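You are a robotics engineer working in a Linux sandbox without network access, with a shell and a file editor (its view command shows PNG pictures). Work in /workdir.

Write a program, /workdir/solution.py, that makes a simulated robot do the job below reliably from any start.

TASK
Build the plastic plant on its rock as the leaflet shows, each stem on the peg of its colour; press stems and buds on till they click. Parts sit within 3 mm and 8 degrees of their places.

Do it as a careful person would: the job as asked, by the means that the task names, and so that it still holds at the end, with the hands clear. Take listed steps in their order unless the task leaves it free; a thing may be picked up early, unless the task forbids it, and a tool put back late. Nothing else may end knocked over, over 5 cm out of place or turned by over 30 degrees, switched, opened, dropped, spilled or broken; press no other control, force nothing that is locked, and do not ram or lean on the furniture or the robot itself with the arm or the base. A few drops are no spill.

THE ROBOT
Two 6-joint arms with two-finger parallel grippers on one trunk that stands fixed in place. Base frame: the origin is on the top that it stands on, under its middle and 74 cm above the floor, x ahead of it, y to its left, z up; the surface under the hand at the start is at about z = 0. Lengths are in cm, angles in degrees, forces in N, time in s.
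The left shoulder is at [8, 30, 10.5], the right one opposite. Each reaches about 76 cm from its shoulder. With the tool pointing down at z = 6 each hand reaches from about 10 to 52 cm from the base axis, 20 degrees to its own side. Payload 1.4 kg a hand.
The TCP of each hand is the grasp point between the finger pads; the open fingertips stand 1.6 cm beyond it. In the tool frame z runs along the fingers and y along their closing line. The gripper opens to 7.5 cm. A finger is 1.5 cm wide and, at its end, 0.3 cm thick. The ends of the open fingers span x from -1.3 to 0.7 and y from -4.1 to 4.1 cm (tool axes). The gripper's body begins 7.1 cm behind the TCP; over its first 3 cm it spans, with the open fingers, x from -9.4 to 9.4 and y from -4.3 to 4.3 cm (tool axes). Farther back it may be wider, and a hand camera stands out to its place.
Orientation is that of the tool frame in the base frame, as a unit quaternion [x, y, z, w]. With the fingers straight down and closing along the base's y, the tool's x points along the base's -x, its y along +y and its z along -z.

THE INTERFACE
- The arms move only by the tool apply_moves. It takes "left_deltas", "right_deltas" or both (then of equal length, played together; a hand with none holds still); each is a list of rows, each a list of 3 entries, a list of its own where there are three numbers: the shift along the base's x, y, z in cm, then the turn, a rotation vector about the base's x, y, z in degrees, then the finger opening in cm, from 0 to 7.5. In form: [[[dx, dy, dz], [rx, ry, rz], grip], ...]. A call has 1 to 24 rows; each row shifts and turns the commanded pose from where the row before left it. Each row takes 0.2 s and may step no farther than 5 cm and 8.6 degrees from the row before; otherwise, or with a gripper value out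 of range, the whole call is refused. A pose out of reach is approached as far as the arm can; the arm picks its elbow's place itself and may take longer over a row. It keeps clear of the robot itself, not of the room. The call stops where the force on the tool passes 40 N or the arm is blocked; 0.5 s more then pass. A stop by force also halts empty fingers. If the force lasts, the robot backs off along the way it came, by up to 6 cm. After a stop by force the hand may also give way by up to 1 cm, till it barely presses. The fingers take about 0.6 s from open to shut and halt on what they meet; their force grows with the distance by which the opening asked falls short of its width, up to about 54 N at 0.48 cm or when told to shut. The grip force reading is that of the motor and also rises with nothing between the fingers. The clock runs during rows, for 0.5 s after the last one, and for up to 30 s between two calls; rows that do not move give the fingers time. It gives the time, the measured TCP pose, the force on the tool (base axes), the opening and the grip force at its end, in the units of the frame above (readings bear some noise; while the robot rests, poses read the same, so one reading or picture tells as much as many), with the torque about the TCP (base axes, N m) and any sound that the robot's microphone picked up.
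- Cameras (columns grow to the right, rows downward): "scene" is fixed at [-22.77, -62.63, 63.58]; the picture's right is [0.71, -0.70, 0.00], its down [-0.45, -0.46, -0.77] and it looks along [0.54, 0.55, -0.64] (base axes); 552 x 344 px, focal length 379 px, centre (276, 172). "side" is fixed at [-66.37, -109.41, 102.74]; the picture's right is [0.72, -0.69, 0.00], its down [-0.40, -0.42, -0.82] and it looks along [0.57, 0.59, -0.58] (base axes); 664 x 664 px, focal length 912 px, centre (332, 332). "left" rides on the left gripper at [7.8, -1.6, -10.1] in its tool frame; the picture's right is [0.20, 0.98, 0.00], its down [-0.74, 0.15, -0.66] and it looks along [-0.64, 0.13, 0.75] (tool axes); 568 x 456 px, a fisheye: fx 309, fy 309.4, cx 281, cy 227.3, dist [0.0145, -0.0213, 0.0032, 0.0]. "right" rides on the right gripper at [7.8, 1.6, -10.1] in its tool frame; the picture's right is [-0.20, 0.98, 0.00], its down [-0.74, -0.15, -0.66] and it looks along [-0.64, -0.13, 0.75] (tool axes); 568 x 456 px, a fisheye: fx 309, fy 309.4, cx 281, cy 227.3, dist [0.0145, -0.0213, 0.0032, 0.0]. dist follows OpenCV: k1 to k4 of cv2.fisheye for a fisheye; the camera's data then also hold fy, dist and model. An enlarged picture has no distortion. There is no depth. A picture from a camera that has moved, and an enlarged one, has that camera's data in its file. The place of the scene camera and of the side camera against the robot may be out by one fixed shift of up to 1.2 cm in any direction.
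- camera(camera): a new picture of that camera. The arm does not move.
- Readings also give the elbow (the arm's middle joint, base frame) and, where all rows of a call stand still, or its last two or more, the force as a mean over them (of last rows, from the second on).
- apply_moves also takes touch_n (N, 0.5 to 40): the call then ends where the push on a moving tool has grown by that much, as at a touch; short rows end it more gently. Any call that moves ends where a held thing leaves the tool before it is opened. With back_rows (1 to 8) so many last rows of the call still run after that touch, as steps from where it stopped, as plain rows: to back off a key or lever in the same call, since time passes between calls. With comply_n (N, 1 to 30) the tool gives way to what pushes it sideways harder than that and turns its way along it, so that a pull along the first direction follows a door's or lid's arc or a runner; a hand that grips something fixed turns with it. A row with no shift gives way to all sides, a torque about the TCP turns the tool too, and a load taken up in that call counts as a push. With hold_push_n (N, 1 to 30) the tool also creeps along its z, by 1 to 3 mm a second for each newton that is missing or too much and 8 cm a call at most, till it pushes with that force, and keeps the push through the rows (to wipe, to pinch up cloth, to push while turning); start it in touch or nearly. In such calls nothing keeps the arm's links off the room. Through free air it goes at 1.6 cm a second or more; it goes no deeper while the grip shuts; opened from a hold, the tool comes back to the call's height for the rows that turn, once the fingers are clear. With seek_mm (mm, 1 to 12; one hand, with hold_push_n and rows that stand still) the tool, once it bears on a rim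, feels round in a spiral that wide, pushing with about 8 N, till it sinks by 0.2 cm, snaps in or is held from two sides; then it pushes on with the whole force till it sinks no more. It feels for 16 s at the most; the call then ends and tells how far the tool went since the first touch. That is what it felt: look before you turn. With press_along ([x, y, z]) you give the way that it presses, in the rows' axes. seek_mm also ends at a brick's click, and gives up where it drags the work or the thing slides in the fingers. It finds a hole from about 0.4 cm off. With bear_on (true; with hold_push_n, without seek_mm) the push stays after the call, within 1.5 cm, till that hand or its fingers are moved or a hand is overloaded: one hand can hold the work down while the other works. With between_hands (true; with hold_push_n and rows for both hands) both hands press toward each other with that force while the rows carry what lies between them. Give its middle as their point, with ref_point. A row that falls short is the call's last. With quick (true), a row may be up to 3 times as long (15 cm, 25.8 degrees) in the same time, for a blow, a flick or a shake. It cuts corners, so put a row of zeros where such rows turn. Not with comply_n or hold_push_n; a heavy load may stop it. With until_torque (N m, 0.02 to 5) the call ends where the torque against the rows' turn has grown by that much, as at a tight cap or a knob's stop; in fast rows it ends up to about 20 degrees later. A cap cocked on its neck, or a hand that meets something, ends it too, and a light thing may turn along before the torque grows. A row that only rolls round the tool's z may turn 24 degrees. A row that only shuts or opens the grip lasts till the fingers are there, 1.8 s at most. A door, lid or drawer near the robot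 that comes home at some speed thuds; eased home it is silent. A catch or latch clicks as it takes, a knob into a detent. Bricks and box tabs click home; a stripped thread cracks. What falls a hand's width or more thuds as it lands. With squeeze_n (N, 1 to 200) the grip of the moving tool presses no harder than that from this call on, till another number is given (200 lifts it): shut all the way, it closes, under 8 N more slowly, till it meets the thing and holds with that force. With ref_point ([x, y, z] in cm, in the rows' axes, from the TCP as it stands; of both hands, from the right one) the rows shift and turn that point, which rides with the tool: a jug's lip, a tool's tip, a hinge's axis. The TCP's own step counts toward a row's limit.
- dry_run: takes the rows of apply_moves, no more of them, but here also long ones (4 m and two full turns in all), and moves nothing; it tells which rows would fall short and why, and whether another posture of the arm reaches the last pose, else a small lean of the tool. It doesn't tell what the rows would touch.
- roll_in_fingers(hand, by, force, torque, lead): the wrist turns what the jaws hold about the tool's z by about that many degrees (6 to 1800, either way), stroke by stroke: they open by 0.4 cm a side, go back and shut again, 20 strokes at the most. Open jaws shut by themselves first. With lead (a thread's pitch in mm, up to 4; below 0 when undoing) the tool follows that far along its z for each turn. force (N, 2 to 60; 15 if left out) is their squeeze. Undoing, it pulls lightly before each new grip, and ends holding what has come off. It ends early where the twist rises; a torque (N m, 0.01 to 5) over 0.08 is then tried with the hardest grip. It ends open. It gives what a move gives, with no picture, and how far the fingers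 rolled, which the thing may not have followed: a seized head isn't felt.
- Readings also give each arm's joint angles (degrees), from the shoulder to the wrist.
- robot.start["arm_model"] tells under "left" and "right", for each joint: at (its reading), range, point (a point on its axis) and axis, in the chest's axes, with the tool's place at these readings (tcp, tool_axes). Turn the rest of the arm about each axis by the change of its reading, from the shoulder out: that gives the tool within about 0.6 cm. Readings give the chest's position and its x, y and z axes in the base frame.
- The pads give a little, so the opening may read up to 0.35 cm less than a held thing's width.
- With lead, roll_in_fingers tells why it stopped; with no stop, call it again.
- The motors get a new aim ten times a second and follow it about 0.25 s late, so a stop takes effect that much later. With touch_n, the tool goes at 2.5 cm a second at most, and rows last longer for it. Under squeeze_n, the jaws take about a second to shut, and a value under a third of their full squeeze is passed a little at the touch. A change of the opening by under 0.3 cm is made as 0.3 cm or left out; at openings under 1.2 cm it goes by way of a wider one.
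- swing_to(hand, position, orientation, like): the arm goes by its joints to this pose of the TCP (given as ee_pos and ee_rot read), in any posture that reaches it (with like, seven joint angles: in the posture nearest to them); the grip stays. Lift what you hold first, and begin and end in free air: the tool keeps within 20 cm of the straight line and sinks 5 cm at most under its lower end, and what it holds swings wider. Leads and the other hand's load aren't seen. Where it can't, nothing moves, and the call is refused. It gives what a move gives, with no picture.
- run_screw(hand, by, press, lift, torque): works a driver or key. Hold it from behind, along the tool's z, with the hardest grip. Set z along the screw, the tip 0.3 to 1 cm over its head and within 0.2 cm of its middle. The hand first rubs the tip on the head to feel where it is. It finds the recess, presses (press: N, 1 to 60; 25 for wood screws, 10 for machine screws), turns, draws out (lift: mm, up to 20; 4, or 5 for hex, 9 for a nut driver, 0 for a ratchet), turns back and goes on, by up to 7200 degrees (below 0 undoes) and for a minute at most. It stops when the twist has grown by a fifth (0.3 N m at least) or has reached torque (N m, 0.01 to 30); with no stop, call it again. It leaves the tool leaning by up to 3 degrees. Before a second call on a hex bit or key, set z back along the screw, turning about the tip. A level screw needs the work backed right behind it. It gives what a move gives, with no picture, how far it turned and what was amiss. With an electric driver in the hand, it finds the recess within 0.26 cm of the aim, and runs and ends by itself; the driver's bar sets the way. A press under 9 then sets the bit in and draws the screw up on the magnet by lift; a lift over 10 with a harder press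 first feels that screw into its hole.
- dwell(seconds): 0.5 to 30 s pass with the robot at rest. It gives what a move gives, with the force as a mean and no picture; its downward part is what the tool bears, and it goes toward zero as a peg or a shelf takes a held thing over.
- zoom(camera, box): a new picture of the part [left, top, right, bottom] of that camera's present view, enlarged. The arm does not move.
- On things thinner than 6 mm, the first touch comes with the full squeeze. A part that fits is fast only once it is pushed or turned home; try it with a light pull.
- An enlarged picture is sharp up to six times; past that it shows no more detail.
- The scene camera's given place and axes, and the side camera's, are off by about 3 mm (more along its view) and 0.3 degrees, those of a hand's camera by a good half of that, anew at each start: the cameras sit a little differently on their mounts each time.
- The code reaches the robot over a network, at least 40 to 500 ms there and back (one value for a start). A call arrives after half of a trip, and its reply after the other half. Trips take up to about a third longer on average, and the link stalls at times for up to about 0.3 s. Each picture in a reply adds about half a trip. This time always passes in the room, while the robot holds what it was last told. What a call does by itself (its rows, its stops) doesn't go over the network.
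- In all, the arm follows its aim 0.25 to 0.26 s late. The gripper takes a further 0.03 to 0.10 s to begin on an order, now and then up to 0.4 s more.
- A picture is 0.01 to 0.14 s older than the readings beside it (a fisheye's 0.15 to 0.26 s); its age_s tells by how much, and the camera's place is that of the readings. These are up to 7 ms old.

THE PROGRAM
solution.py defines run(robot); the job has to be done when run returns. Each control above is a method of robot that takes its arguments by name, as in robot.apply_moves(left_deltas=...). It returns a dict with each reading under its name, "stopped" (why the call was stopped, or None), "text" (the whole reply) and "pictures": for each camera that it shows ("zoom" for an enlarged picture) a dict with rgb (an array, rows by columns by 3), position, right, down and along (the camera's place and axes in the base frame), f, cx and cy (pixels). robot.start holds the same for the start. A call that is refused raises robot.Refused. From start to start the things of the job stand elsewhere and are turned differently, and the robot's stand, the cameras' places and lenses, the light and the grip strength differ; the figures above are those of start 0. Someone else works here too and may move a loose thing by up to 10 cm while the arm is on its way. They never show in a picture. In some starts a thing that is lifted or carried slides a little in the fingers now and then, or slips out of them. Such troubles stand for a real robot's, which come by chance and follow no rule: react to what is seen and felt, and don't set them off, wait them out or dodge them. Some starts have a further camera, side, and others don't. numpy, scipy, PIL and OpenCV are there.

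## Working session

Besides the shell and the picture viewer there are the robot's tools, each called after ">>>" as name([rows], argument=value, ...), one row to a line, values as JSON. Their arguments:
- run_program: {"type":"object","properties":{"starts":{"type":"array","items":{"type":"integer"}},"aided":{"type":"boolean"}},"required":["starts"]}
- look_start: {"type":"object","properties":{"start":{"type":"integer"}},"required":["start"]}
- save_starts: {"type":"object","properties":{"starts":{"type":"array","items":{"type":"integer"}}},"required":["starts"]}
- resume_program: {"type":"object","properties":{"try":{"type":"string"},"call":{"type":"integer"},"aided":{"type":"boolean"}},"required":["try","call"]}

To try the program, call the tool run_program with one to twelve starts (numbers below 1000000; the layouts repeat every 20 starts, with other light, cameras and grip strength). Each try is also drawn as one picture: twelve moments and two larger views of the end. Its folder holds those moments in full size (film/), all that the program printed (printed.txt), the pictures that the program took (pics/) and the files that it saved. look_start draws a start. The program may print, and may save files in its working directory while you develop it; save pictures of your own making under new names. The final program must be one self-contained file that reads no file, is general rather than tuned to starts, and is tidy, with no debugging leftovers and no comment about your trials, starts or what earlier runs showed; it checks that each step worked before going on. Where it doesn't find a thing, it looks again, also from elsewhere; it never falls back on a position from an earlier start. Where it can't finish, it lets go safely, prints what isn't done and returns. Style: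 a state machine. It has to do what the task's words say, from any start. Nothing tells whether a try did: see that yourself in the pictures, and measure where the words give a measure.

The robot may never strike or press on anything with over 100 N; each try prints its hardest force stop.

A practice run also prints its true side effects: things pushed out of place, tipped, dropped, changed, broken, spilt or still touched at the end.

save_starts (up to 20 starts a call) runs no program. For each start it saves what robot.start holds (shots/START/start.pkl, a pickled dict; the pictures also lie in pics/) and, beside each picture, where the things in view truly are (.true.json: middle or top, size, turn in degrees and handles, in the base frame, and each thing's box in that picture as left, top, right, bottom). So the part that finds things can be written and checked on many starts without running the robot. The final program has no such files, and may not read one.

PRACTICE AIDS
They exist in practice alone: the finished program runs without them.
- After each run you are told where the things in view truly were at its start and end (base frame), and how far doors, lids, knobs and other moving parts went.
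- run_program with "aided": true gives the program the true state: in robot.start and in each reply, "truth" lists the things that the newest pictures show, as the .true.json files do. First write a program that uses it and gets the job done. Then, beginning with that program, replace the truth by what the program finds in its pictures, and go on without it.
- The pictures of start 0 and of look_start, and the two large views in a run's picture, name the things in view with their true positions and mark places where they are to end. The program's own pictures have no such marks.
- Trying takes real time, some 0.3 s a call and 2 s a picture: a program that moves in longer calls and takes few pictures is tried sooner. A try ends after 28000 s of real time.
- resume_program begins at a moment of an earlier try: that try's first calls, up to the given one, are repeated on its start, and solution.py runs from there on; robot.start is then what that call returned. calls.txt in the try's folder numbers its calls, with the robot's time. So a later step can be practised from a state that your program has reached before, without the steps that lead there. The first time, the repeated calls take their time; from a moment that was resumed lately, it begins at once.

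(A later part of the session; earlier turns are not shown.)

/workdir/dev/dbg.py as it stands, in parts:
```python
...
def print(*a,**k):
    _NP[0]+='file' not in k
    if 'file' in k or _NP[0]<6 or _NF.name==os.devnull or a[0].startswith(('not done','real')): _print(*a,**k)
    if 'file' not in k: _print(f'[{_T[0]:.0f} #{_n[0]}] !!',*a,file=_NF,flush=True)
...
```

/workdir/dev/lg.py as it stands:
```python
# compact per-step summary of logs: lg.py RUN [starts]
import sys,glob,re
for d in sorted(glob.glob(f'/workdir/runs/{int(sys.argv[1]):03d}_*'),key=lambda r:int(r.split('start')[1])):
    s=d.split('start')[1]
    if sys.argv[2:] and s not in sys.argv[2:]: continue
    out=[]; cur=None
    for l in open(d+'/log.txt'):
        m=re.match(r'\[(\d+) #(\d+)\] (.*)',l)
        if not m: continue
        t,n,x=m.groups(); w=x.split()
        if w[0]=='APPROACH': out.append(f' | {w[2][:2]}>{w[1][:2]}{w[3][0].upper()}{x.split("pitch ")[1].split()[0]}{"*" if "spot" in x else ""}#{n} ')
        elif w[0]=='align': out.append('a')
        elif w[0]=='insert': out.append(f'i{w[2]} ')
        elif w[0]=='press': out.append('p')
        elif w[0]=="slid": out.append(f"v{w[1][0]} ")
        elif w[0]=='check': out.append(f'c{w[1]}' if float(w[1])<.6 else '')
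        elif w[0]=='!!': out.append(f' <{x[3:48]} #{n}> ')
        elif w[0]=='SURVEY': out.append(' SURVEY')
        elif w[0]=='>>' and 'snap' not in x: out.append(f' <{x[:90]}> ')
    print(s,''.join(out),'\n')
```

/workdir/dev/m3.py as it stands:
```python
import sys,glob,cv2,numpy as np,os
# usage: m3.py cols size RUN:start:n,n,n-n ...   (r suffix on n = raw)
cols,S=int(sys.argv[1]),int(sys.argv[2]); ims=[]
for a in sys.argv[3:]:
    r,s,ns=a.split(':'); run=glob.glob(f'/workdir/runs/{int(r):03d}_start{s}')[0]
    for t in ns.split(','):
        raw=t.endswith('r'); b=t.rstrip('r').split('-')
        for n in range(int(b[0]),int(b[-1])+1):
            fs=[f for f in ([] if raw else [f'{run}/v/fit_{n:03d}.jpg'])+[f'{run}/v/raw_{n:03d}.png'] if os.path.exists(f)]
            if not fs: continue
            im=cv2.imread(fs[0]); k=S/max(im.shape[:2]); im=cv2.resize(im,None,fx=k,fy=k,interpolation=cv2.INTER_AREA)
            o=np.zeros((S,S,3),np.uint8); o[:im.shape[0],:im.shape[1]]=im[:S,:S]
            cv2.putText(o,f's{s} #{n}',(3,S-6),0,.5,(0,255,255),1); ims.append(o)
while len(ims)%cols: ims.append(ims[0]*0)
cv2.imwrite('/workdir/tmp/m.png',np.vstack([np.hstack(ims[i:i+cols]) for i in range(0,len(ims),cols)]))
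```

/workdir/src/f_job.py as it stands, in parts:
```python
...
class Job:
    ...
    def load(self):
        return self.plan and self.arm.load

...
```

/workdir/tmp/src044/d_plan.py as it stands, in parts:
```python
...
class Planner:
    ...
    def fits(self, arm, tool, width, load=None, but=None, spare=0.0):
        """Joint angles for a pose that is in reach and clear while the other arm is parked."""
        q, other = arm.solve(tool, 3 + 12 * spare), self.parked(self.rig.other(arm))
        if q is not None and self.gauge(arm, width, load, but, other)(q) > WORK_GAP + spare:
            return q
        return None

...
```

>>> run_program(starts=[61,63,64,65,68,69,70,72,73,76,77,79])

```text
start 61: the program ran to its end; ended at 2443 s after 1553 calls; force stops 0; side effects: none; picture: runs/044_start61/film.png
truly, at the start (base frame, cm): cast rock base middle [33.3, -7.7, 1.4], turned -90.0 degrees; broad green leaf ring middle [45.4, 9.0, 1.3], turned 90.0 degrees; feathery teal leaf ring middle [45.4, 16.9, 1.3], turned 113.0 degrees; feathery teal leaf ring middle [36.4, 17.0, 1.3], turned 136.0 degrees; red leaf ring middle [33.8, -32.4, 1.3], turned 159.0 degrees; small yellow leaf ring middle [33.9, -40.4, 1.3], turned -178.0 degrees; broad green leaf ring middle [36.4, 24.9, 1.3], turned 101.0 degrees; broad green leaf ring middle [36.4, 9.1, 1.3], turned 124.0 degrees; feathery teal leaf ring middle [27.4, 24.9, 1.3], turned 147.0 degrees; feathery teal leaf ring middle [27.4, 17.0, 1.3], turned 170.0 degrees; red leaf ring middle [21.2, -50.6, 0.9], turned -130.0 degrees; small yellow leaf ring middle [34.0, -24.4, 1.3], turned -144.0 degrees; broad green leaf ring middle [27.4, 9.1, 1.3], turned 112.0 degrees; red leaf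 ring middle [26.8, -24.3, 1.3], turned 135.0 degrees; small yellow leaf ring middle [26.9, -32.4, 1.3], turned 158.0 degrees; black plant stem middle [46.1, -40.5, 6.3], turned -90.0 degrees
truly, at the end (base frame, cm): cast rock base middle [33.2, -7.7, 1.4], turned -90.0 degrees; broad green leaf ring middle [33.2, -7.7, 6.3], turned 55.0 degrees; feathery teal leaf ring middle [33.3, -0.7, 8.1], turned 79.0 degrees; feathery teal leaf ring middle [33.3, -0.7, 6.3], turned 113.0 degrees; red leaf ring middle [33.0, -14.7, 6.3], turned -170.0 degrees; small yellow leaf ring middle [33.2, -14.8, 8.1], turned -131.0 degrees; broad green leaf ring middle [33.3, -7.8, 4.5], turned 30.0 degrees; broad green leaf ring middle [33.3, -0.7, 4.5], turned 90.0 degrees; feathery teal leaf ring middle [33.2, -7.7, 9.9], turned 45.0 degrees; feathery teal leaf ring middle [33.2, -7.8, 8.1], turned 140.0 degrees; red leaf ring middle [33.4, -0.7, 9.9], turned -16.0 degrees; small yellow leaf ring middle [33.2, -0.7, 11.7], turned -124.0 degrees; broad green leaf ring middle [33.2, -14.7, 4.5], turned 90.0 degrees; red leaf ring middle [33.1, -7.7, 11.7], turned 163.0 degrees; small yellow leaf ring middle [33.2, -7.8, 13.5], turned -145.0 degrees; black plant stem middle [33.3, -0.7, 7.7], turned -35.0 degrees
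choose: no white stem is in sight
choose: no white stem is in sight
choose: no white stem is in sight
choose: no white stem is in sight
approach: the part is not where it was
real time 2744 cpu 206

start 63: the program ran to its end; ended at 1692 s after 922 calls; force stops 0; side effects: none; picture: runs/044_start63/film.png
truly, at the start (base frame, cm): cast rock base middle [33.0, 2.0, 1.4], turned -90.0 degrees; broad green leaf ring middle [45.0, 18.8, 1.3], turned 90.0 degrees; feathery teal leaf ring middle [45.0, 26.7, 1.3], turned 113.0 degrees; feathery teal leaf ring middle [36.0, 26.7, 1.3], turned 136.0 degrees; red leaf ring middle [33.7, -22.7, 1.3], turned 159.0 degrees; small yellow leaf ring middle [33.8, -30.7, 1.3], turned -178.0 degrees; broad green leaf ring middle [36.0, 34.6, 1.3], turned 101.0 degrees; broad green leaf ring middle [36.0, 18.8, 1.3], turned 124.0 degrees; feathery teal leaf ring middle [27.0, 34.6, 1.3], turned 147.0 degrees; feathery teal leaf ring middle [27.0, 26.7, 1.3], turned 170.0 degrees; red leaf ring middle [16.2, -30.4, 0.9], turned -34.0 degrees; small yellow leaf ring middle [33.8, -14.7, 1.3], turned -144.0 degrees; broad green leaf ring middle [27.0, 18.8, 1.3], turned 112.0 degrees; red leaf ring middle [26.6, -14.6, 1.3], turned 135.0 degrees; small yellow leaf ring middle [26.7, -22.7, 1.3], turned 158.0 degrees; black plant stem middle [46.0, -30.7, 6.3], turned -90.0 degrees
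truly, at the end (base frame, cm): cast rock base middle [33.0, 2.0, 1.4], turned -90.0 degrees; broad green leaf ring middle [33.0, 1.9, 6.3], turned 56.0 degrees; feathery teal leaf ring middle [33.0, 9.0, 8.1], turned 80.0 degrees; feathery teal leaf ring middle [33.0, 9.0, 6.3], turned 116.0 degrees; red leaf ring middle [32.8, -5.1, 6.3], turned -169.0 degrees; small yellow leaf ring middle [32.9, 8.9, 11.7], turned -125.0 degrees; broad green leaf ring middle [32.9, -5.0, 4.5], turned 30.0 degrees; broad green leaf ring middle [33.0, 9.0, 4.5], turned 90.0 degrees; feathery teal leaf ring middle [33.0, 2.0, 8.1], turned 80.0 degrees; feathery teal leaf ring middle [32.9, 2.0, 9.9], turned 163.0 degrees; red leaf ring middle [33.1, 1.8, 11.7], turned -42.0 degrees; small yellow leaf ring middle [33.0, -5.1, 8.1], turned -130.0 degrees; broad green leaf ring middle [32.9, 2.0, 4.5], turned 91.0 degrees; red leaf ring middle [32.8, 9.1, 9.9], turned 140.0 degrees; small yellow leaf ring middle [33.0, 1.9, 13.5], turned 168.0 degrees; black plant stem middle [33.0, 9.0, 7.7], turned -27.0 degrees
align: the part sits askew in the fingers
real time 2005 cpu 83

start 64: the program ran to its end; ended at 1581 s after 924 calls; force stops 0; side effects: none; picture: runs/044_start64/film.png
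truly, at the start (base frame, cm): cast rock base middle [33.4, 2.4, 1.4], turned -90.0 degrees; broad green leaf ring middle [45.5, 19.1, 1.3], turned 90.0 degrees; feathery teal leaf ring middle [45.5, 27.0, 1.3], turned 113.0 degrees; feathery teal leaf ring middle [36.5, 27.0, 1.3], turned 136.0 degrees; red leaf ring middle [34.0, -22.3, 1.3], turned 159.0 degrees; small yellow leaf ring middle [34.1, -30.3, 1.3], turned -178.0 degrees; broad green leaf ring middle [36.6, 34.9, 1.3], turned 101.0 degrees; broad green leaf ring middle [36.5, 19.1, 1.3], turned 124.0 degrees; feathery teal leaf ring middle [27.6, 35.0, 1.3], turned 147.0 degrees; feathery teal leaf ring middle [27.5, 27.1, 1.3], turned 170.0 degrees; red leaf ring middle [25.3, -39.7, 0.9], turned -156.0 degrees; small yellow leaf ring middle [34.2, -14.3, 1.3], turned -144.0 degrees; broad green leaf ring middle [27.5, 19.2, 1.3], turned 112.0 degrees; red leaf ring middle [27.0, -14.2, 1.3], turned 135.0 degrees; small yellow leaf ring middle [27.0, -22.3, 1.3], turned 158.0 degrees; black plant stem middle [46.3, -30.4, 6.3], turned -90.0 degrees
truly, at the end (base frame, cm): cast rock base middle [33.4, 2.3, 1.4], turned -90.0 degrees; broad green leaf ring middle [33.4, 2.4, 6.3], turned 56.0 degrees; feathery teal leaf ring middle [33.4, 9.4, 8.1], turned 80.0 degrees; feathery teal leaf ring middle [33.4, 9.4, 6.3], turned 116.0 degrees; red leaf ring middle [33.3, -4.7, 6.3], turned -168.0 degrees; small yellow leaf ring middle [33.5, 9.3, 11.7], turned -126.0 degrees; broad green leaf ring middle [33.5, 9.4, 4.5], turned 31.0 degrees; broad green leaf ring middle [33.4, -4.6, 4.5], turned 91.0 degrees; feathery teal leaf ring middle [33.4, 2.4, 9.9], turned 106.0 degrees; feathery teal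 leaf ring middle [33.4, 2.4, 8.1], turned 140.0 degrees; red leaf ring middle [33.5, 2.2, 11.7], turned -43.0 degrees; small yellow leaf ring middle [33.4, -4.7, 8.1], turned -131.0 degrees; broad green leaf ring middle [33.4, 2.4, 4.5], turned 91.0 degrees; red leaf ring middle [33.4, 9.4, 9.9], turned 138.0 degrees; small yellow leaf ring middle [33.5, 2.3, 13.5], turned -146.0 degrees; black plant stem middle [33.5, 9.4, 7.7], turned -34.0 degrees
real time 1925 cpu 78

start 65: the program ran to its end; ended at 1999 s after 1126 calls; force stops 0; side effects: none; picture: runs/044_start65/film.png
truly, at the start (base frame, cm): cast rock base middle [33.0, -8.0, 1.4], turned -90.0 degrees; broad green leaf ring middle [45.0, 8.8, 1.3], turned 90.0 degrees; feathery teal leaf ring middle [45.0, 16.7, 1.3], turned 113.0 degrees; feathery teal leaf ring middle [36.0, 16.7, 1.3], turned 136.0 degrees; red leaf ring middle [33.7, -32.7, 1.3], turned 159.0 degrees; small yellow leaf ring middle [33.8, -40.7, 1.3], turned -178.0 degrees; broad green leaf ring middle [36.0, 24.6, 1.3], turned 101.0 degrees; broad green leaf ring middle [36.0, 8.8, 1.3], turned 124.0 degrees; feathery teal leaf ring middle [27.0, 24.6, 1.3], turned 147.0 degrees; feathery teal leaf ring middle [27.0, 16.7, 1.3], turned 170.0 degrees; red leaf ring middle [11.4, -41.2, 0.9], turned 61.0 degrees; small yellow leaf ring middle [33.8, -24.7, 1.3], turned -144.0 degrees; broad green leaf ring middle [27.0, 8.8, 1.3], turned 112.0 degrees; red leaf ring middle [26.6, -24.6, 1.3], turned 135.0 degrees; small yellow leaf ring middle [26.7, -32.7, 1.3], turned 158.0 degrees; black plant stem middle [46.0, -40.7, 6.3], turned -90.0 degrees
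truly, at the end (base frame, cm): cast rock base middle [32.9, -8.0, 1.4], turned -90.0 degrees; broad green leaf ring middle [32.9, -8.1, 6.3], turned 116.0 degrees; feathery teal leaf ring middle [32.9, -8.0, 8.1], turned 81.0 degrees; feathery teal leaf ring middle [32.9, -1.0, 6.3], turned 112.0 degrees; red leaf ring middle [32.8, -15.0, 6.3], turned -170.0 degrees; small yellow leaf ring middle [32.8, -15.0, 8.1], turned -130.0 degrees; broad green leaf ring middle [32.9, -1.0, 4.5], turned 30.0 degrees; broad green leaf ring middle [32.9, -8.0, 4.5], turned 154.0 degrees; feathery teal leaf ring middle [32.9, -8.0, 9.9], turned 46.0 degrees; feathery teal leaf ring middle [33.0, -1.0, 8.1], turned 140.0 degrees; red leaf ring middle [32.9, -7.9, 11.7], turned 65.0 degrees; small yellow leaf ring middle [32.9, -1.0, 11.7], turned -124.0 degrees; broad green leaf ring middle [32.9, -15.0, 4.5], turned 91.0 degrees; red leaf ring middle [32.8, -1.0, 9.9], turned -170.0 degrees; small yellow leaf ring middle [32.8, -8.0, 13.5], turned -143.0 degrees; black plant stem middle [32.9, -1.0, 7.7], turned -23.0 degrees
approach: the part is not where it was
real time 2284 cpu 98

start 68: the program ran to its end; ended at 2064 s after 1003 calls; force stops 0; side effects: none; picture: runs/044_start68/film.png
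truly, at the start (base frame, cm): cast rock base middle [33.0, 2.0, 1.4], turned -90.0 degrees; broad green leaf ring middle [45.0, 18.8, 1.3], turned 90.0 degrees; feathery teal leaf ring middle [45.0, 26.7, 1.3], turned 113.0 degrees; feathery teal leaf ring middle [36.0, 26.7, 1.3], turned 136.0 degrees; red leaf ring middle [33.7, -22.7, 1.3], turned 159.0 degrees; small yellow leaf ring middle [33.8, -30.7, 1.3], turned -178.0 degrees; broad green leaf ring middle [36.0, 34.6, 1.3], turned 101.0 degrees; broad green leaf ring middle [36.0, 18.8, 1.3], turned 124.0 degrees; feathery teal leaf ring middle [27.0, 34.6, 1.3], turned 147.0 degrees; feathery teal leaf ring middle [27.0, 26.7, 1.3], turned 170.0 degrees; red leaf ring middle [17.9, -39.5, 0.9], turned 59.0 degrees; small yellow leaf ring middle [33.8, -14.7, 1.3], turned -144.0 degrees; broad green leaf ring middle [27.0, 18.8, 1.3], turned 112.0 degrees; red leaf ring middle [26.6, -14.6, 1.3], turned 135.0 degrees; small yellow leaf ring middle [26.7, -22.7, 1.3], turned 158.0 degrees; black plant stem middle [46.0, -30.7, 6.3], turned -90.0 degrees
truly, at the end (base frame, cm): cast rock base middle [33.0, 2.0, 1.4], turned -90.0 degrees; broad green leaf ring middle [33.0, 2.0, 6.3], turned 55.0 degrees; feathery teal leaf ring middle [32.9, 9.0, 8.1], turned 77.0 degrees; feathery teal leaf ring middle [32.9, 9.0, 6.3], turned 115.0 degrees; red leaf ring middle [32.9, -5.0, 6.3], turned -166.0 degrees; small yellow leaf ring middle [32.9, 9.1, 11.7], turned -123.0 degrees; broad green leaf ring middle [32.9, 9.0, 4.5], turned 29.0 degrees; broad green leaf ring middle [33.0, -4.9, 4.5], turned 91.0 degrees; feathery teal leaf ring middle [33.0, 2.0, 8.1], turned 78.0 degrees; feathery teal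 leaf ring middle [32.9, 2.1, 9.9], turned 104.0 degrees; red leaf ring middle [32.8, 1.9, 11.7], turned -144.0 degrees; small yellow leaf ring middle [33.0, -5.0, 8.1], turned -128.0 degrees; broad green leaf ring middle [32.9, 2.0, 4.5], turned 89.0 degrees; red leaf ring middle [32.8, 9.1, 9.9], turned 137.0 degrees; small yellow leaf ring middle [32.9, 2.0, 13.5], turned -146.0 degrees; black plant stem middle [32.9, 9.0, 7.7], turned -37.0 degrees
grasp: the arm was stopped: stopped in row 8 (left hand): the held thing left the tool; the commanded pose is now the measured one
align: the part sits askew in the fingers
real time 2430 cpu 86

start 69: the program ran to its end; ended at 1460 s after 868 calls; force stops 0; side effects: none; picture: runs/044_start69/film.png
truly, at the start (base frame, cm): cast rock base middle [33.0, 2.0, 1.4], turned -90.0 degrees; broad green leaf ring middle [45.0, 18.8, 1.3], turned 90.0 degrees; feathery teal leaf ring middle [45.0, 26.7, 1.3], turned 113.0 degrees; feathery teal leaf ring middle [36.0, 26.7, 1.3], turned 136.0 degrees; red leaf ring middle [33.7, -22.7, 1.3], turned 159.0 degrees; small yellow leaf ring middle [33.8, -30.7, 1.3], turned -178.0 degrees; broad green leaf ring middle [36.0, 34.6, 1.3], turned 101.0 degrees; broad green leaf ring middle [36.0, 18.8, 1.3], turned 124.0 degrees; feathery teal leaf ring middle [27.0, 34.6, 1.3], turned 147.0 degrees; feathery teal leaf ring middle [27.0, 26.7, 1.3], turned 170.0 degrees; red leaf ring middle [26.6, -30.7, 1.3], turned -167.0 degrees; small yellow leaf ring middle [33.8, -14.7, 1.3], turned -144.0 degrees; broad green leaf ring middle [27.0, 18.8, 1.3], turned 112.0 degrees; red leaf ring middle [26.6, -14.6, 1.3], turned 135.0 degrees; small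 yellow leaf ring middle [26.7, -22.7, 1.3], turned 158.0 degrees; black plant stem middle [46.0, -30.7, 6.3], turned -90.0 degrees
truly, at the end (base frame, cm): cast rock base middle [33.0, 2.0, 1.4], turned -90.0 degrees; broad green leaf ring middle [32.9, 2.0, 6.3], turned 55.0 degrees; feathery teal leaf ring middle [33.0, 9.0, 8.1], turned 80.0 degrees; feathery teal leaf ring middle [32.9, 9.0, 6.3], turned 118.0 degrees; red leaf ring middle [32.9, -5.0, 6.3], turned -167.0 degrees; small yellow leaf ring middle [33.0, 9.0, 11.7], turned -124.0 degrees; broad green leaf ring middle [33.0, -5.0, 4.5], turned 29.0 degrees; broad green leaf ring middle [33.0, 8.9, 4.5], turned 90.0 degrees; feathery teal leaf ring middle [32.9, 2.0, 9.9], turned 44.0 degrees; feathery teal leaf ring middle [33.0, 2.0, 8.1], turned 140.0 degrees; red leaf ring middle [33.0, 1.9, 11.7], turned -92.0 degrees; small yellow leaf ring middle [33.0, -5.0, 8.1], turned -130.0 degrees; broad green leaf ring middle [33.0, 2.0, 4.5], turned 89.0 degrees; red leaf ring middle [32.9, 9.1, 9.9], turned 138.0 degrees; small yellow leaf ring middle [33.0, 2.0, 13.5], turned -144.0 degrees; black plant stem middle [33.0, 9.0, 7.7], turned -34.0 degrees
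real time 1798 cpu 75

start 70: the program ran to its end; ended at 2157 s after 1061 calls; force stops 0; side effects: none; picture: runs/044_start70/film.png
truly, at the start (base frame, cm): cast rock base middle [33.0, 2.0, 1.4], turned -90.0 degrees; broad green leaf ring middle [45.0, 18.8, 1.3], turned 90.0 degrees; feathery teal leaf ring middle [45.0, 26.7, 1.3], turned 113.0 degrees; feathery teal leaf ring middle [36.0, 26.7, 1.3], turned 136.0 degrees; red leaf ring middle [33.7, -22.7, 1.3], turned 159.0 degrees; small yellow leaf ring middle [33.8, -30.7, 1.3], turned -178.0 degrees; broad green leaf ring middle [36.0, 34.6, 1.3], turned 101.0 degrees; broad green leaf ring middle [36.0, 18.8, 1.3], turned 124.0 degrees; feathery teal leaf ring middle [27.0, 34.6, 1.3], turned 147.0 degrees; feathery teal leaf ring middle [27.0, 26.7, 1.3], turned 170.0 degrees; red leaf ring middle [16.4, -37.0, 0.9], turned -12.0 degrees; small yellow leaf ring middle [33.8, -14.7, 1.3], turned -144.0 degrees; broad green leaf ring middle [27.0, 18.8, 1.3], turned 112.0 degrees; red leaf ring middle [26.6, -14.6, 1.3], turned 135.0 degrees; small yellow leaf ring middle [26.7, -22.7, 1.3], turned 158.0 degrees; black plant stem middle [46.0, -30.7, 6.3], turned -90.0 degrees
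truly, at the end (base frame, cm): cast rock base middle [33.0, 2.0, 1.4], turned -90.0 degrees; broad green leaf ring middle [33.0, 2.1, 6.3], turned 55.0 degrees; feathery teal leaf ring middle [33.0, 9.0, 8.1], turned 79.0 degrees; feathery teal leaf ring middle [33.0, 9.0, 6.3], turned 116.0 degrees; red leaf ring middle [32.9, -5.1, 6.3], turned -168.0 degrees; small yellow leaf ring middle [33.0, 9.0, 11.7], turned -125.0 degrees; broad green leaf ring middle [33.0, -5.0, 4.5], turned 31.0 degrees; broad green leaf ring middle [33.0, 9.0, 4.5], turned 90.0 degrees; feathery teal leaf ring middle [33.0, 2.1, 8.1], turned 79.0 degrees; feathery teal leaf ring middle [33.0, 2.0, 9.9], turned 105.0 degrees; red leaf ring middle [33.2, 2.0, 11.7], turned 9.0 degrees; small yellow leaf ring middle [33.0, -5.0, 8.1], turned -129.0 degrees; broad green leaf ring middle [33.0, 2.0, 4.5], turned 90.0 degrees; red leaf ring middle [33.0, 9.1, 9.9], turned 139.0 degrees; small yellow leaf ring middle [33.0, 2.0, 13.5], turned -148.0 degrees; black plant stem middle [33.0, 9.0, 7.7], turned -33.0 degrees
real time 2477 cpu 88

start 72: the program ran to its end; ended at 1569 s after 923 calls; force stops 0; side effects: none; picture: runs/044_start72/film.png
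truly, at the start (base frame, cm): cast rock base middle [33.0, 2.0, 1.4], turned -90.0 degrees; broad green leaf ring middle [45.0, 18.8, 1.3], turned 90.0 degrees; feathery teal leaf ring middle [45.0, 26.7, 1.3], turned 113.0 degrees; feathery teal leaf ring middle [36.0, 26.7, 1.3], turned 136.0 degrees; red leaf ring middle [33.7, -22.7, 1.3], turned 159.0 degrees; small yellow leaf ring middle [33.8, -30.7, 1.3], turned -178.0 degrees; broad green leaf ring middle [36.0, 34.6, 1.3], turned 101.0 degrees; broad green leaf ring middle [36.0, 18.8, 1.3], turned 124.0 degrees; feathery teal leaf ring middle [27.0, 34.6, 1.3], turned 147.0 degrees; feathery teal leaf ring middle [27.0, 26.7, 1.3], turned 170.0 degrees; red leaf ring middle [23.5, -39.4, 0.9], turned 69.0 degrees; small yellow leaf ring middle [33.8, -14.7, 1.3], turned -144.0 degrees; broad green leaf ring middle [27.0, 18.8, 1.3], turned 112.0 degrees; red leaf ring middle [26.6, -14.6, 1.3], turned 135.0 degrees; small yellow leaf ring middle [26.7, -22.7, 1.3], turned 158.0 degrees; black plant stem middle [46.0, -30.7, 6.3], turned -90.0 degrees
truly, at the end (base frame, cm): cast rock base middle [33.0, 2.0, 1.4], turned -90.0 degrees; broad green leaf ring middle [33.0, 2.0, 6.3], turned 54.0 degrees; feathery teal leaf ring middle [32.9, 9.0, 8.1], turned 79.0 degrees; feathery teal leaf ring middle [32.9, 9.0, 6.3], turned 115.0 degrees; red leaf ring middle [32.8, -5.1, 6.3], turned -166.0 degrees; small yellow leaf ring middle [32.9, 9.0, 11.7], turned -124.0 degrees; broad green leaf ring middle [33.0, -5.0, 4.5], turned 30.0 degrees; broad green leaf ring middle [32.9, 9.0, 4.5], turned 90.0 degrees; feathery teal leaf ring middle [33.0, 2.0, 8.1], turned 76.0 degrees; feathery teal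 leaf ring middle [33.0, 2.0, 9.9], turned 103.0 degrees; red leaf ring middle [32.8, 2.0, 11.7], turned 163.0 degrees; small yellow leaf ring middle [33.0, -5.1, 8.1], turned -128.0 degrees; broad green leaf ring middle [33.0, 2.0, 4.5], turned 88.0 degrees; red leaf ring middle [32.9, 9.0, 9.9], turned 138.0 degrees; small yellow leaf ring middle [33.0, 2.0, 13.5], turned 169.0 degrees; black plant stem middle [33.0, 9.0, 7.7], turned -35.0 degrees
approach: the part is not where it was
real time 1919 cpu 80

start 73: the program ran to its end; ended at 1885 s after 961 calls; force stops 0; side effects: none; picture: runs/044_start73/film.png
truly, at the start (base frame, cm): cast rock base middle [33.0, -8.0, 1.4], turned -90.0 degrees; broad green leaf ring middle [45.0, 8.8, 1.3], turned 90.0 degrees; feathery teal leaf ring middle [45.0, 16.7, 1.3], turned 113.0 degrees; feathery teal leaf ring middle [36.0, 16.7, 1.3], turned 136.0 degrees; red leaf ring middle [33.7, -32.7, 1.3], turned 159.0 degrees; small yellow leaf ring middle [33.8, -40.7, 1.3], turned -178.0 degrees; broad green leaf ring middle [36.0, 24.6, 1.3], turned 101.0 degrees; broad green leaf ring middle [36.0, 8.8, 1.3], turned 124.0 degrees; feathery teal leaf ring middle [27.0, 24.6, 1.3], turned 147.0 degrees; feathery teal leaf ring middle [27.0, 16.7, 1.3], turned 170.0 degrees; red leaf ring middle [13.9, -44.4, 0.9], turned -155.0 degrees; small yellow leaf ring middle [33.8, -24.7, 1.3], turned -144.0 degrees; broad green leaf ring middle [27.0, 8.8, 1.3], turned 112.0 degrees; red leaf ring middle [26.6, -24.6, 1.3], turned 135.0 degrees; small yellow leaf ring middle [26.7, -32.7, 1.3], turned 158.0 degrees; black plant stem middle [46.0, -40.7, 6.3], turned -90.0 degrees
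truly, at the end (base frame, cm): cast rock base middle [32.9, -8.0, 1.4], turned -90.0 degrees; broad green leaf ring middle [32.9, -8.0, 6.3], turned 55.0 degrees; feathery teal leaf ring middle [32.9, -1.0, 8.1], turned 77.0 degrees; feathery teal leaf ring middle [32.8, -1.0, 6.3], turned 112.0 degrees; red leaf ring middle [32.8, -15.1, 6.3], turned -168.0 degrees; small yellow leaf ring middle [33.0, -15.0, 8.1], turned -130.0 degrees; broad green leaf ring middle [32.8, -1.0, 4.5], turned 26.0 degrees; broad green leaf ring middle [33.0, -8.0, 4.5], turned 151.0 degrees; feathery teal leaf ring middle [32.9, -7.9, 9.9], turned 48.0 degrees; feathery teal leaf ring middle [32.9, -8.0, 8.1], turned 144.0 degrees; red leaf ring middle [32.9, -8.1, 11.7], turned -92.0 degrees; small yellow leaf ring middle [32.8, -1.0, 11.7], turned -126.0 degrees; broad green leaf ring middle [33.0, -15.0, 4.5], turned 92.0 degrees; red leaf ring middle [32.8, -1.0, 9.9], turned -171.0 degrees; small yellow leaf ring middle [32.9, -8.0, 13.5], turned -143.0 degrees; black plant stem middle [32.9, -1.0, 7.7], turned -27.0 degrees
real time 2237 cpu 83

start 76: the program ran to its end; ended at 1735 s after 1002 calls; force stops 0; side effects: none; picture: runs/044_start76/film.png
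truly, at the start (base frame, cm): cast rock base middle [33.0, 2.0, 1.4], turned -90.0 degrees; broad green leaf ring middle [45.0, 18.8, 1.3], turned 90.0 degrees; feathery teal leaf ring middle [45.0, 26.7, 1.3], turned 113.0 degrees; feathery teal leaf ring middle [36.0, 26.7, 1.3], turned 136.0 degrees; red leaf ring middle [33.7, -22.7, 1.3], turned 159.0 degrees; small yellow leaf ring middle [33.8, -30.7, 1.3], turned -178.0 degrees; broad green leaf ring middle [36.0, 34.6, 1.3], turned 101.0 degrees; broad green leaf ring middle [36.0, 18.8, 1.3], turned 124.0 degrees; feathery teal leaf ring middle [27.0, 34.6, 1.3], turned 147.0 degrees; feathery teal leaf ring middle [27.0, 26.7, 1.3], turned 170.0 degrees; red leaf ring middle [17.3, -31.3, 0.9], turned -13.0 degrees; small yellow leaf ring middle [33.8, -14.7, 1.3], turned -144.0 degrees; broad green leaf ring middle [27.0, 18.8, 1.3], turned 112.0 degrees; red leaf ring middle [26.6, -14.6, 1.3], turned 135.0 degrees; small yellow leaf ring middle [26.7, -22.7, 1.3], turned 158.0 degrees; black plant stem middle [46.0, -30.7, 6.3], turned -90.0 degrees
truly, at the end (base frame, cm): cast rock base middle [33.0, 2.0, 1.4], turned -90.0 degrees; broad green leaf ring middle [33.0, 2.0, 6.3], turned 57.0 degrees; feathery teal leaf ring middle [33.0, 9.0, 8.1], turned 80.0 degrees; feathery teal leaf ring middle [33.0, 9.0, 6.3], turned 115.0 degrees; red leaf ring middle [32.9, -5.1, 6.3], turned -167.0 degrees; small yellow leaf ring middle [33.0, 9.0, 11.7], turned -125.0 degrees; broad green leaf ring middle [33.0, 9.0, 4.5], turned 30.0 degrees; broad green leaf ring middle [33.0, -5.0, 4.5], turned 91.0 degrees; feathery teal leaf ring middle [33.0, 2.0, 8.1], turned 80.0 degrees; feathery teal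 leaf ring middle [33.0, 2.0, 9.9], turned 106.0 degrees; red leaf ring middle [33.1, 2.1, 11.7], turned 9.0 degrees; small yellow leaf ring middle [33.0, -5.0, 8.1], turned -130.0 degrees; broad green leaf ring middle [33.0, 2.0, 4.5], turned 91.0 degrees; red leaf ring middle [32.9, 9.0, 9.9], turned 136.0 degrees; small yellow leaf ring middle [33.0, 2.0, 13.5], turned -146.0 degrees; black plant stem middle [33.0, 9.0, 7.7], turned -34.0 degrees
align: the brown stem's tip is not in sight
align: the brown stem's tip is not in sight
align: the brown stem's tip is not in sight
align: the brown stem's tip is not in sight
align: the brown stem's tip is not in sight
real time 2130 cpu 85

start 77: the program ran to its end; ended at 1850 s after 932 calls; force stops 0; side effects: none; picture: runs/044_start77/film.png
truly, at the start (base frame, cm): cast rock base middle [33.0, 2.0, 1.4], turned -90.0 degrees; broad green leaf ring middle [45.0, 18.8, 1.3], turned 90.0 degrees; feathery teal leaf ring middle [45.0, 26.7, 1.3], turned 113.0 degrees; feathery teal leaf ring middle [36.0, 26.7, 1.3], turned 136.0 degrees; red leaf ring middle [33.7, -22.7, 1.3], turned 159.0 degrees; small yellow leaf ring middle [33.8, -30.7, 1.3], turned -178.0 degrees; broad green leaf ring middle [36.0, 34.6, 1.3], turned 101.0 degrees; broad green leaf ring middle [36.0, 18.8, 1.3], turned 124.0 degrees; feathery teal leaf ring middle [27.0, 34.6, 1.3], turned 147.0 degrees; feathery teal leaf ring middle [27.0, 26.7, 1.3], turned 170.0 degrees; red leaf ring middle [26.6, -30.7, 1.3], turned -167.0 degrees; small yellow leaf ring middle [33.8, -14.7, 1.3], turned -144.0 degrees; broad green leaf ring middle [27.0, 18.8, 1.3], turned 112.0 degrees; red leaf ring middle [26.6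, -14.6, 1.3], turned 135.0 degrees; small yellow leaf ring middle [26.7, -22.7, 1.3], turned 158.0 degrees; black plant stem middle [46.0, -30.7, 6.3], turned -90.0 degrees
truly, at the end (base frame, cm): cast rock base middle [33.0, 2.0, 1.4], turned -90.0 degrees; broad green leaf ring middle [33.0, 2.0, 6.3], turned 55.0 degrees; feathery teal leaf ring middle [33.0, 9.0, 8.1], turned 80.0 degrees; feathery teal leaf ring middle [33.1, 9.0, 6.3], turned 115.0 degrees; red leaf ring middle [32.8, -5.0, 6.3], turned -166.0 degrees; small yellow leaf ring middle [33.0, 8.9, 11.7], turned -125.0 degrees; broad green leaf ring middle [33.0, 9.0, 4.5], turned 30.0 degrees; broad green leaf ring middle [33.0, -4.9, 4.5], turned 91.0 degrees; feathery teal leaf ring middle [33.0, 2.0, 8.1], turned 76.0 degrees; feathery teal leaf ring middle [33.0, 2.0, 9.9], turned 104.0 degrees; red leaf ring middle [33.0, 1.8, 11.7], turned -94.0 degrees; small yellow leaf ring middle [33.0, -5.0, 8.1], turned -129.0 degrees; broad green leaf ring middle [33.0, 2.0, 4.5], turned 89.0 degrees; red leaf ring middle [32.9, 9.1, 9.9], turned 138.0 degrees; small yellow leaf ring middle [33.1, 2.0, 13.5], turned 167.0 degrees; black plant stem middle [33.0, 9.0, 7.7], turned -30.0 degrees
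grasp: the pose is out of reach
real time 2135 cpu 78

start 79: the program ran to its end; ended at 1737 s after 986 calls; force stops 0; side effects: none; picture: runs/044_start79/film.png
truly, at the start (base frame, cm): cast rock base middle [33.0, 2.0, 1.4], turned -90.0 degrees; broad green leaf ring middle [45.0, 18.8, 1.3], turned 90.0 degrees; feathery teal leaf ring middle [45.0, 26.7, 1.3], turned 113.0 degrees; feathery teal leaf ring middle [36.0, 26.7, 1.3], turned 136.0 degrees; red leaf ring middle [33.7, -22.7, 1.3], turned 159.0 degrees; small yellow leaf ring middle [33.8, -30.7, 1.3], turned -178.0 degrees; broad green leaf ring middle [36.0, 34.6, 1.3], turned 101.0 degrees; broad green leaf ring middle [36.0, 18.8, 1.3], turned 124.0 degrees; feathery teal leaf ring middle [27.0, 34.6, 1.3], turned 147.0 degrees; feathery teal leaf ring middle [27.0, 26.7, 1.3], turned 170.0 degrees; red leaf ring middle [30.1, -39.8, 0.9], turned -21.0 degrees; small yellow leaf ring middle [33.8, -14.7, 1.3], turned -144.0 degrees; broad green leaf ring middle [27.0, 18.8, 1.3], turned 112.0 degrees; red leaf ring middle [26.6, -14.6, 1.3], turned 135.0 degrees; small yellow leaf ring middle [26.7, -22.7, 1.3], turned 158.0 degrees; black plant stem middle [46.0, -30.7, 6.3], turned -90.0 degrees
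truly, at the end (base frame, cm): cast rock base middle [33.0, 2.0, 1.4], turned -90.0 degrees; broad green leaf ring middle [33.0, 2.0, 6.3], turned 53.0 degrees; feathery teal leaf ring middle [32.9, 9.0, 8.1], turned 79.0 degrees; feathery teal leaf ring middle [32.9, 9.0, 6.3], turned 115.0 degrees; red leaf ring middle [32.8, -5.1, 6.3], turned -166.0 degrees; small yellow leaf ring middle [32.9, 9.0, 11.7], turned -125.0 degrees; broad green leaf ring middle [33.0, 9.0, 4.5], turned 30.0 degrees; broad green leaf ring middle [33.0, -5.0, 4.5], turned 90.0 degrees; feathery teal leaf ring middle [33.0, 2.0, 8.1], turned 75.0 degrees; feathery teal leaf ring middle [33.0, 2.1, 9.9], turned 104.0 degrees; red leaf ring middle [33.1, 2.1, 11.7], turned 61.0 degrees; small yellow leaf ring middle [32.9, -5.0, 8.1], turned -129.0 degrees; broad green leaf ring middle [33.0, 2.0, 4.5], turned 88.0 degrees; red leaf ring middle [32.9, 9.1, 9.9], turned 138.0 degrees; small yellow leaf ring middle [33.0, 2.1, 13.5], turned -146.0 degrees; black plant stem middle [33.0, 9.0, 7.7], turned -32.0 degrees
real time 2151 cpu 82
```

```bash
cd /workdir; for s in 61 63 64 65 68 69 70 72 73 76 77 79; do f=runs/044_start$s; echo "$s snaps $(grep -c 'snap' $f/log.txt) thuds $(grep -c thud $f/log.txt) notdone $(grep -c 'not done' $f/log.txt): $(grep '!!' $f/log.txt | grep -v 'real time\|no click' | sed 's/^\[[0-9]* //; s/\] !!//' | cut -c1-45 | tr '\n' ';')"; done; cd dev; python3 lg.py 44 | sed 's/.*or>wh/or>wh/' | cut -c1-400 | grep .
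```

```text
61 snaps 6 thuds 0 notdone 0: #79 choose: no white stem is in sight;#149 choose: no white stem is in sight;#215 choose: no white stem is in sight;#284 choose: no white stem is in sight;#321 approach: the part is not where it was;
63 snaps 6 thuds 0 notdone 0: #202 align: the part sits askew in the finger;
64 snaps 6 thuds 0 notdone 0: 
65 snaps 6 thuds 0 notdone 0: #121 approach: the part is not where it was;#161 spun 5;#163 spun 6;#165 spun 4;
68 snaps 6 thuds 0 notdone 0: #121 grasp: the arm was stopped: stopped in r;#184 align: the part sits askew in the finger;
69 snaps 6 thuds 0 notdone 0: 
70 snaps 6 thuds 0 notdone 0: 
72 snaps 6 thuds 0 notdone 0: #244 approach: the part is not where it was;
73 snaps 6 thuds 0 notdone 0: 
76 snaps 6 thuds 0 notdone 0: #69 align: the brown stem's tip is not in sig;#73 align: the brown stem's tip is not in sig;#77 align: the brown stem's tip is not in sig;#81 align: the brown stem's tip is not in sig;#85 align: the brown stem's tip is not in sig;
77 snaps 6 thuds 0 notdone 0: #220 grasp: the pose is out of reach;
79 snaps 6 thuds 0 notdone 0: 
or>whR22#544 aaai0.65 pp | pu>blR22#555 aaaaai0.34 p | pi>brR22#570 aaai0.57 p <real time 2744 cpu 206 #581>  
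or>whR22#223 aaai0.67 p | pu>blR30#234 aaai0.60 pppp | pi>brR42#245 aaai0.50 pp <real time 2005 cpu 83 #256>  
or>whR22#211 aaaai0.43 ppp | pu>blR30#224 aaaai0.39 pp | pi>brR50#237 aaai0.51  <no click #248>  | pi>brL22#248 ppp <real time 1925 cpu 78 #251>  
or>whR22#264 aaai0.57 p | pu>blR22#275 aaai0.58 pp | pi>brR88*#286  | pi>brR58#288 aaaaai0.46  <no click #303>  | pi>brR22#303 ppp <real time 2284 cpu 98 #306>  
or>whR22#240 aaai0.56 pp | pu>blR-65*#251  | pu>blR58#253 aaaaai0.57  <no click #268>  | pu>blL22#268 pp | pi>brR22#271 aaaai0.56 ppp <real time 2430 cpu 86 #284>  
or>whR22#209 aai0.63 ppp | pu>blR30#218 aai0.48 p | pi>brR68#227 aai0.52  <no click #236>  | pi>brL22#236 ppp <real time 1798 cpu 75 #239>  
or>whR22#236 aaaai0.68 pp | pu>blR88*#249  | pu>blR58#251  | pu>blR68*#252  | pu>blR58#254 aaaai0.62  <no click #267>  | pu>blL22#267 pp | pi>brR30#270 aaai0.53 ppp <real time 2477 cpu 88 #281>  
or>whR22#221 aaai0.62 ppp | pu>blR30#232 aaai0.58 ppp | pi>brR22#243  <approach: the part is not where it was #244>  SURVEY | pi>brR58#247 aai0.57  <no click #256>  | pi>brL22#256 pppp <real time 1919 cpu 80 #259>  
or>whR22#228 aaai0.63 pp | pu>blR22#239 aaai0.63 p | pi>brR78*#250  | pi>brR58#252 aaaai0.56  <no click #265>  | pi>brR22#265 pppp <real time 2237 cpu 83 #268>  
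or>whR22#233 aaai0.62 pp | pu>blR50#244 aaai0.53  <no click #255>  | pu>blL22#255 ppp | pi>brR30#258 aaaaai0.58 ppp <real time 2130 cpu 85 #273>  
or>whR22#206 aaai0.54 pp | pu>blR-85*#217  | pu>blR58#219  <grasp: the pose is out of reach #220>  SURVEY | pu>blR-65*#224  | pu>blR58#226 aai0.57  <no click #235>  | pu>blL22#235 ppp | pi>brR22#238 aaai0.55 p <real time 2135 cpu 78 #249>  
or>whR22#223 aaai0.20 i0.49 ppp | pu>blR78*#235  | pu>blR68#236 aaaaaai0.58  <no click #253>  | pu>blL22#253 pp | pi>brR50#256 aaai0.57  <no click #267>  | pi>brL22#267 pppp <real time 2151 cpu 82 #270>  
```

```bash
cd /workdir; sed -n 1,40p runs/044_start61/log.txt | cut -c1-140; echo; grep -n -A32 'APPROACH brown brown' runs/044_start76/log.txt | cut -c1-140; cd dev; python3 - <<'EOF'
import pickle,numpy as np
np.set_printoptions(precision=1,suppress=True,linewidth=200)
F=pickle.load(open('/workdir/runs/044_start61/fits.pkl','rb'))
for f in F:
    if f['colour']=='white' and f['n']<330 and len(f['pieces'] or [])==2: print(f['n'],round(f['q'],2),f['pose'][0],end=' | ')
EOF
python3 m3.py 4 320 44:76:66,67,68,69,71,72,73,77,81,85,88,89
```

```text
[0 #0] SURVEY
[204 #73] astray left [ 0.14  0.34 -0.13  0.4  -0.    1.22]
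[239 #79] CHOOSE
[239 #79] call 165
[239 #79] !! choose: no white stem is in sight
[239 #79] RECOVER
[239 #79] SURVEY
[326 #117] astray right [ 0.25 -0.26  0.25  0.21 -0.09  1.22]
[439 #149] CHOOSE
[439 #149] call 307
[439 #149] !! choose: no white stem is in sight
[439 #149] RECOVER
[439 #149] SURVEY
[518 #185] astray left [-0.09  0.09  0.31  0.13  0.38 -1.21]
[527 #186] astray right [ 0.24 -0.09  0.08  0.32 -0.03  1.31]
[640 #215] CHOOSE
[640 #215] call 445
[640 #215] !! choose: no white stem is in sight
[640 #215] RECOVER
[640 #215] SURVEY
[676 #232] astray right [0.45 0.17 0.08 0.09 1.12 1.4 ]
[843 #284] CHOOSE
[843 #284] call 586
[843 #284] !! choose: no white stem is in sight
[843 #284] RECOVER
[843 #284] SURVEY
[880 #302] astray right [ 0.56 -0.09  0.37 -0.07  1.29  1.  ]
[932 #320] CHOOSE
[932 #320] call 654
[932 #320] APPROACH white white right [ 30.38 -19.78   0.41] pitch 22 
[941 #321] !! approach: the part is not where it was
[941 #321] RECOVER
[941 #321] SURVEY
[1016 #356] CHOOSE
[1016 #356] call 718
[1016 #356] APPROACH white white right [ 46.24 -31.08   0.41] pitch 22 
[1022 #357] GRASP
[1034 #358] load 0.99 [-0.04  0.    0.27] turn 1 0.32
[1034 #358] CARRY
[1051 #359] ALIGN

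49:[253 #64] APPROACH brown brown right [ 46.56 -14.64   0.41] pitch 22 
50-[259 #65] GRASP
51-[268 #66] load 0.87 [-0.3  -0.16  0.45] turn 3 0.27
52-[268 #66] CARRY
53-[291 #67] ALIGN
54-[291 #69] !! align: the brown stem's tip is not in sight
55-[291 #69] RECOVER
56-[308 #70] load 0.89 [ 0.09 -0.02 -0.11] turn 2 0.3
57-[308 #70] CARRY
58-[328 #71] ALIGN
59-[328 #73] !! align: the brown stem's tip is not in sight
60-[328 #73] RECOVER
61-[349 #74] load 0.89 [ 0.1  -0.02 -0.11] turn 1 0.3
62-[349 #74] CARRY
63-[368 #75] ALIGN
64-[368 #77] !! align: the brown stem's tip is not in sight
65-[368 #77] RECOVER
66-[385 #78] load 0.92 [ 0.07 -0.01 -0.07] turn 1 0.3
67-[385 #78] CARRY
68-[404 #79] ALIGN
69-[404 #81] !! align: the brown stem's tip is not in sight
70-[404 #81] RECOVER
71-[421 #82] load 0.92 [ 0.23 -0.03 -0.21] turn 1 0.3
72-[421 #82] CARRY
73-[442 #83] ALIGN
74-[442 #85] !! align: the brown stem's tip is not in sight
75-[442 #85] RECOVER
76-[463 #86] load 0.90 [ 0.08 -0.02 -0.09] turn 1 0.3
77-[463 #86] CARRY
78-[481 #87] ALIGN
79-[481 #89] align 0 [ 0.58  0.18 -1.41] [-0.8  2.1 -0. ] miss 0.81 gap 1.41
80-[488 #91] align 1 [ 0.01 -0.24 -0.7 ] [-2.2  3.5 -0. ] miss 0.17 gap 0.69
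81-[497 #93] align 2 [ 0.01 -0.05 -0.72] [-0.6  0.7  0. ] miss 0.10 gap 0.72
10 0.46 [26.3  7.5  0.1] | 11 0.29 [34.5 22.8 -0.4] | 25 0.55 [53.8 10.6  1. ] | 31 0.53 [38.2  5.5  0.4] | 37 0.6 [35.3 28.8 -0.8] | 38 0.42 [36.1 11.3  0. ] | 42 0.4 [ 53.2 -22.2   0. ] | 43 0.22 [ 54.2 -12.6   2. ] | 46 0.56 [54.2 11.5  0.6] | 54 0.42 [10.2 24.   0.8] | 58 0.31 [ 10.9 -25.2   0.9] | 59 0.33 [ 18.1 -11.1   0.9] | 62 0.52 [38.4  5.6  1.2] | 65 0.36 [36.9  6.2  0.9] | 66 0.4 [24.5  5.4  0.7] | 67 0.4 [24.2 16.7  0.2] | 69 0.53 [50.2 14.5  1.8] | 72 0.4 [ 54.8 -11.   -0.2] | 73 0.25 [ 54.3 -23.6   0. ] | 94 0.73 [ 31.1 -19.7  -0.6] | 95 0.61 [34.   9.2  0.4] | 101 0.45 [35.  11.7 -0.6] | 102 0.63 [34.8 29.5 -1.4] | 107 0.58 [ 53.1 -27.6   0.8] | 108 0.4 [ 50.8 -23.3   0.8] | 109 0.41 [ 53.9 -10.4  -0.2] | 126 0.27 [ 17.4 -11.7   0. ] | 129 0.42 [22.5 10.8  0.6] | 130 0.53 [38.8  6.7  0.5] | 131 0.56 [38.1  7.1  1.1] | 135 0.27 [24.9  6.2  0.9] | 136 0.39 [36.   6.4  0.5] | 141 0.32 [ 54.6 -22.7  -0.5] | 142 0.36 [ 54.6 -10.4  -0.3] | 147 0.34 [26.2  7.5  0.4] | 159 0.33 [24.8 11.  -0.6] | 170 0.45 [35.2 11.6 -0.1] | 171 0.59 [33.8 28.8 -0.3] | 172 0.37 [42.6 11.8  1. ] | 177 0.37 [ 51.  -23.2   0.6] | 178 0.41 [ 53.9 -10.4  -0.1] | 179 0.6 [ 52.9 -27.6   0.9] | 194 0.32 [ 10.8 -24.2   1.1] | 195 0.17 [ 17.5 -11.3   0.2] | 196 0.24 [18.9 -9.2  0.2] | 199 0.44 [22.8 10.4 -0. ] | 201 0.39 [23.6  5.5  0.5] | 206 0.43 [ 55.1 -24.6  -0.6] | 207 0.38 [ 54.6 -10.5  -0.4] | 210 0.36 [36.3  7.6  0.6] | 213 0.34 [26.5  7.7  0.1] | 225 0.4 [32.3 28.   1.3] | 226 0.33 [24.7 11.1 -0.5] | 236 0.45 [34.7 12.2  0.9] | 237 0.59 [33.4 28.9  0.4] | 243 0.21 [ 54.1 -11.6   2.2] | 244 0.59 [ 52.9 -27.7   1. ] | 261 0.29 [ 10.8 -23.7   0.5] | 262 0.22 [ 18.9 -10.4  -0. ] | 265 0.42 [22.5 10.9  0.7] | 269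 0.38 [23.9  5.7  0.2] | 270 0.36 [36.2  6.5  0.3] | 274 0.43 [ 55.2 -24.6  -0.7] | 275 0.39 [ 54.1 -10.7   0.1] | 278 0.35 [36.1  7.7  0.8] | 281 0.33 [26.4  7.6  0.3] | 282 0.3 [38.9  5.9  0.8] | 294 0.42 [32.3 27.8  1.2] | 300 0.74 [ 31.2 -19.8  -0.9] | 321 0.48 [ 29.1 -19.8   2. ] | 
```

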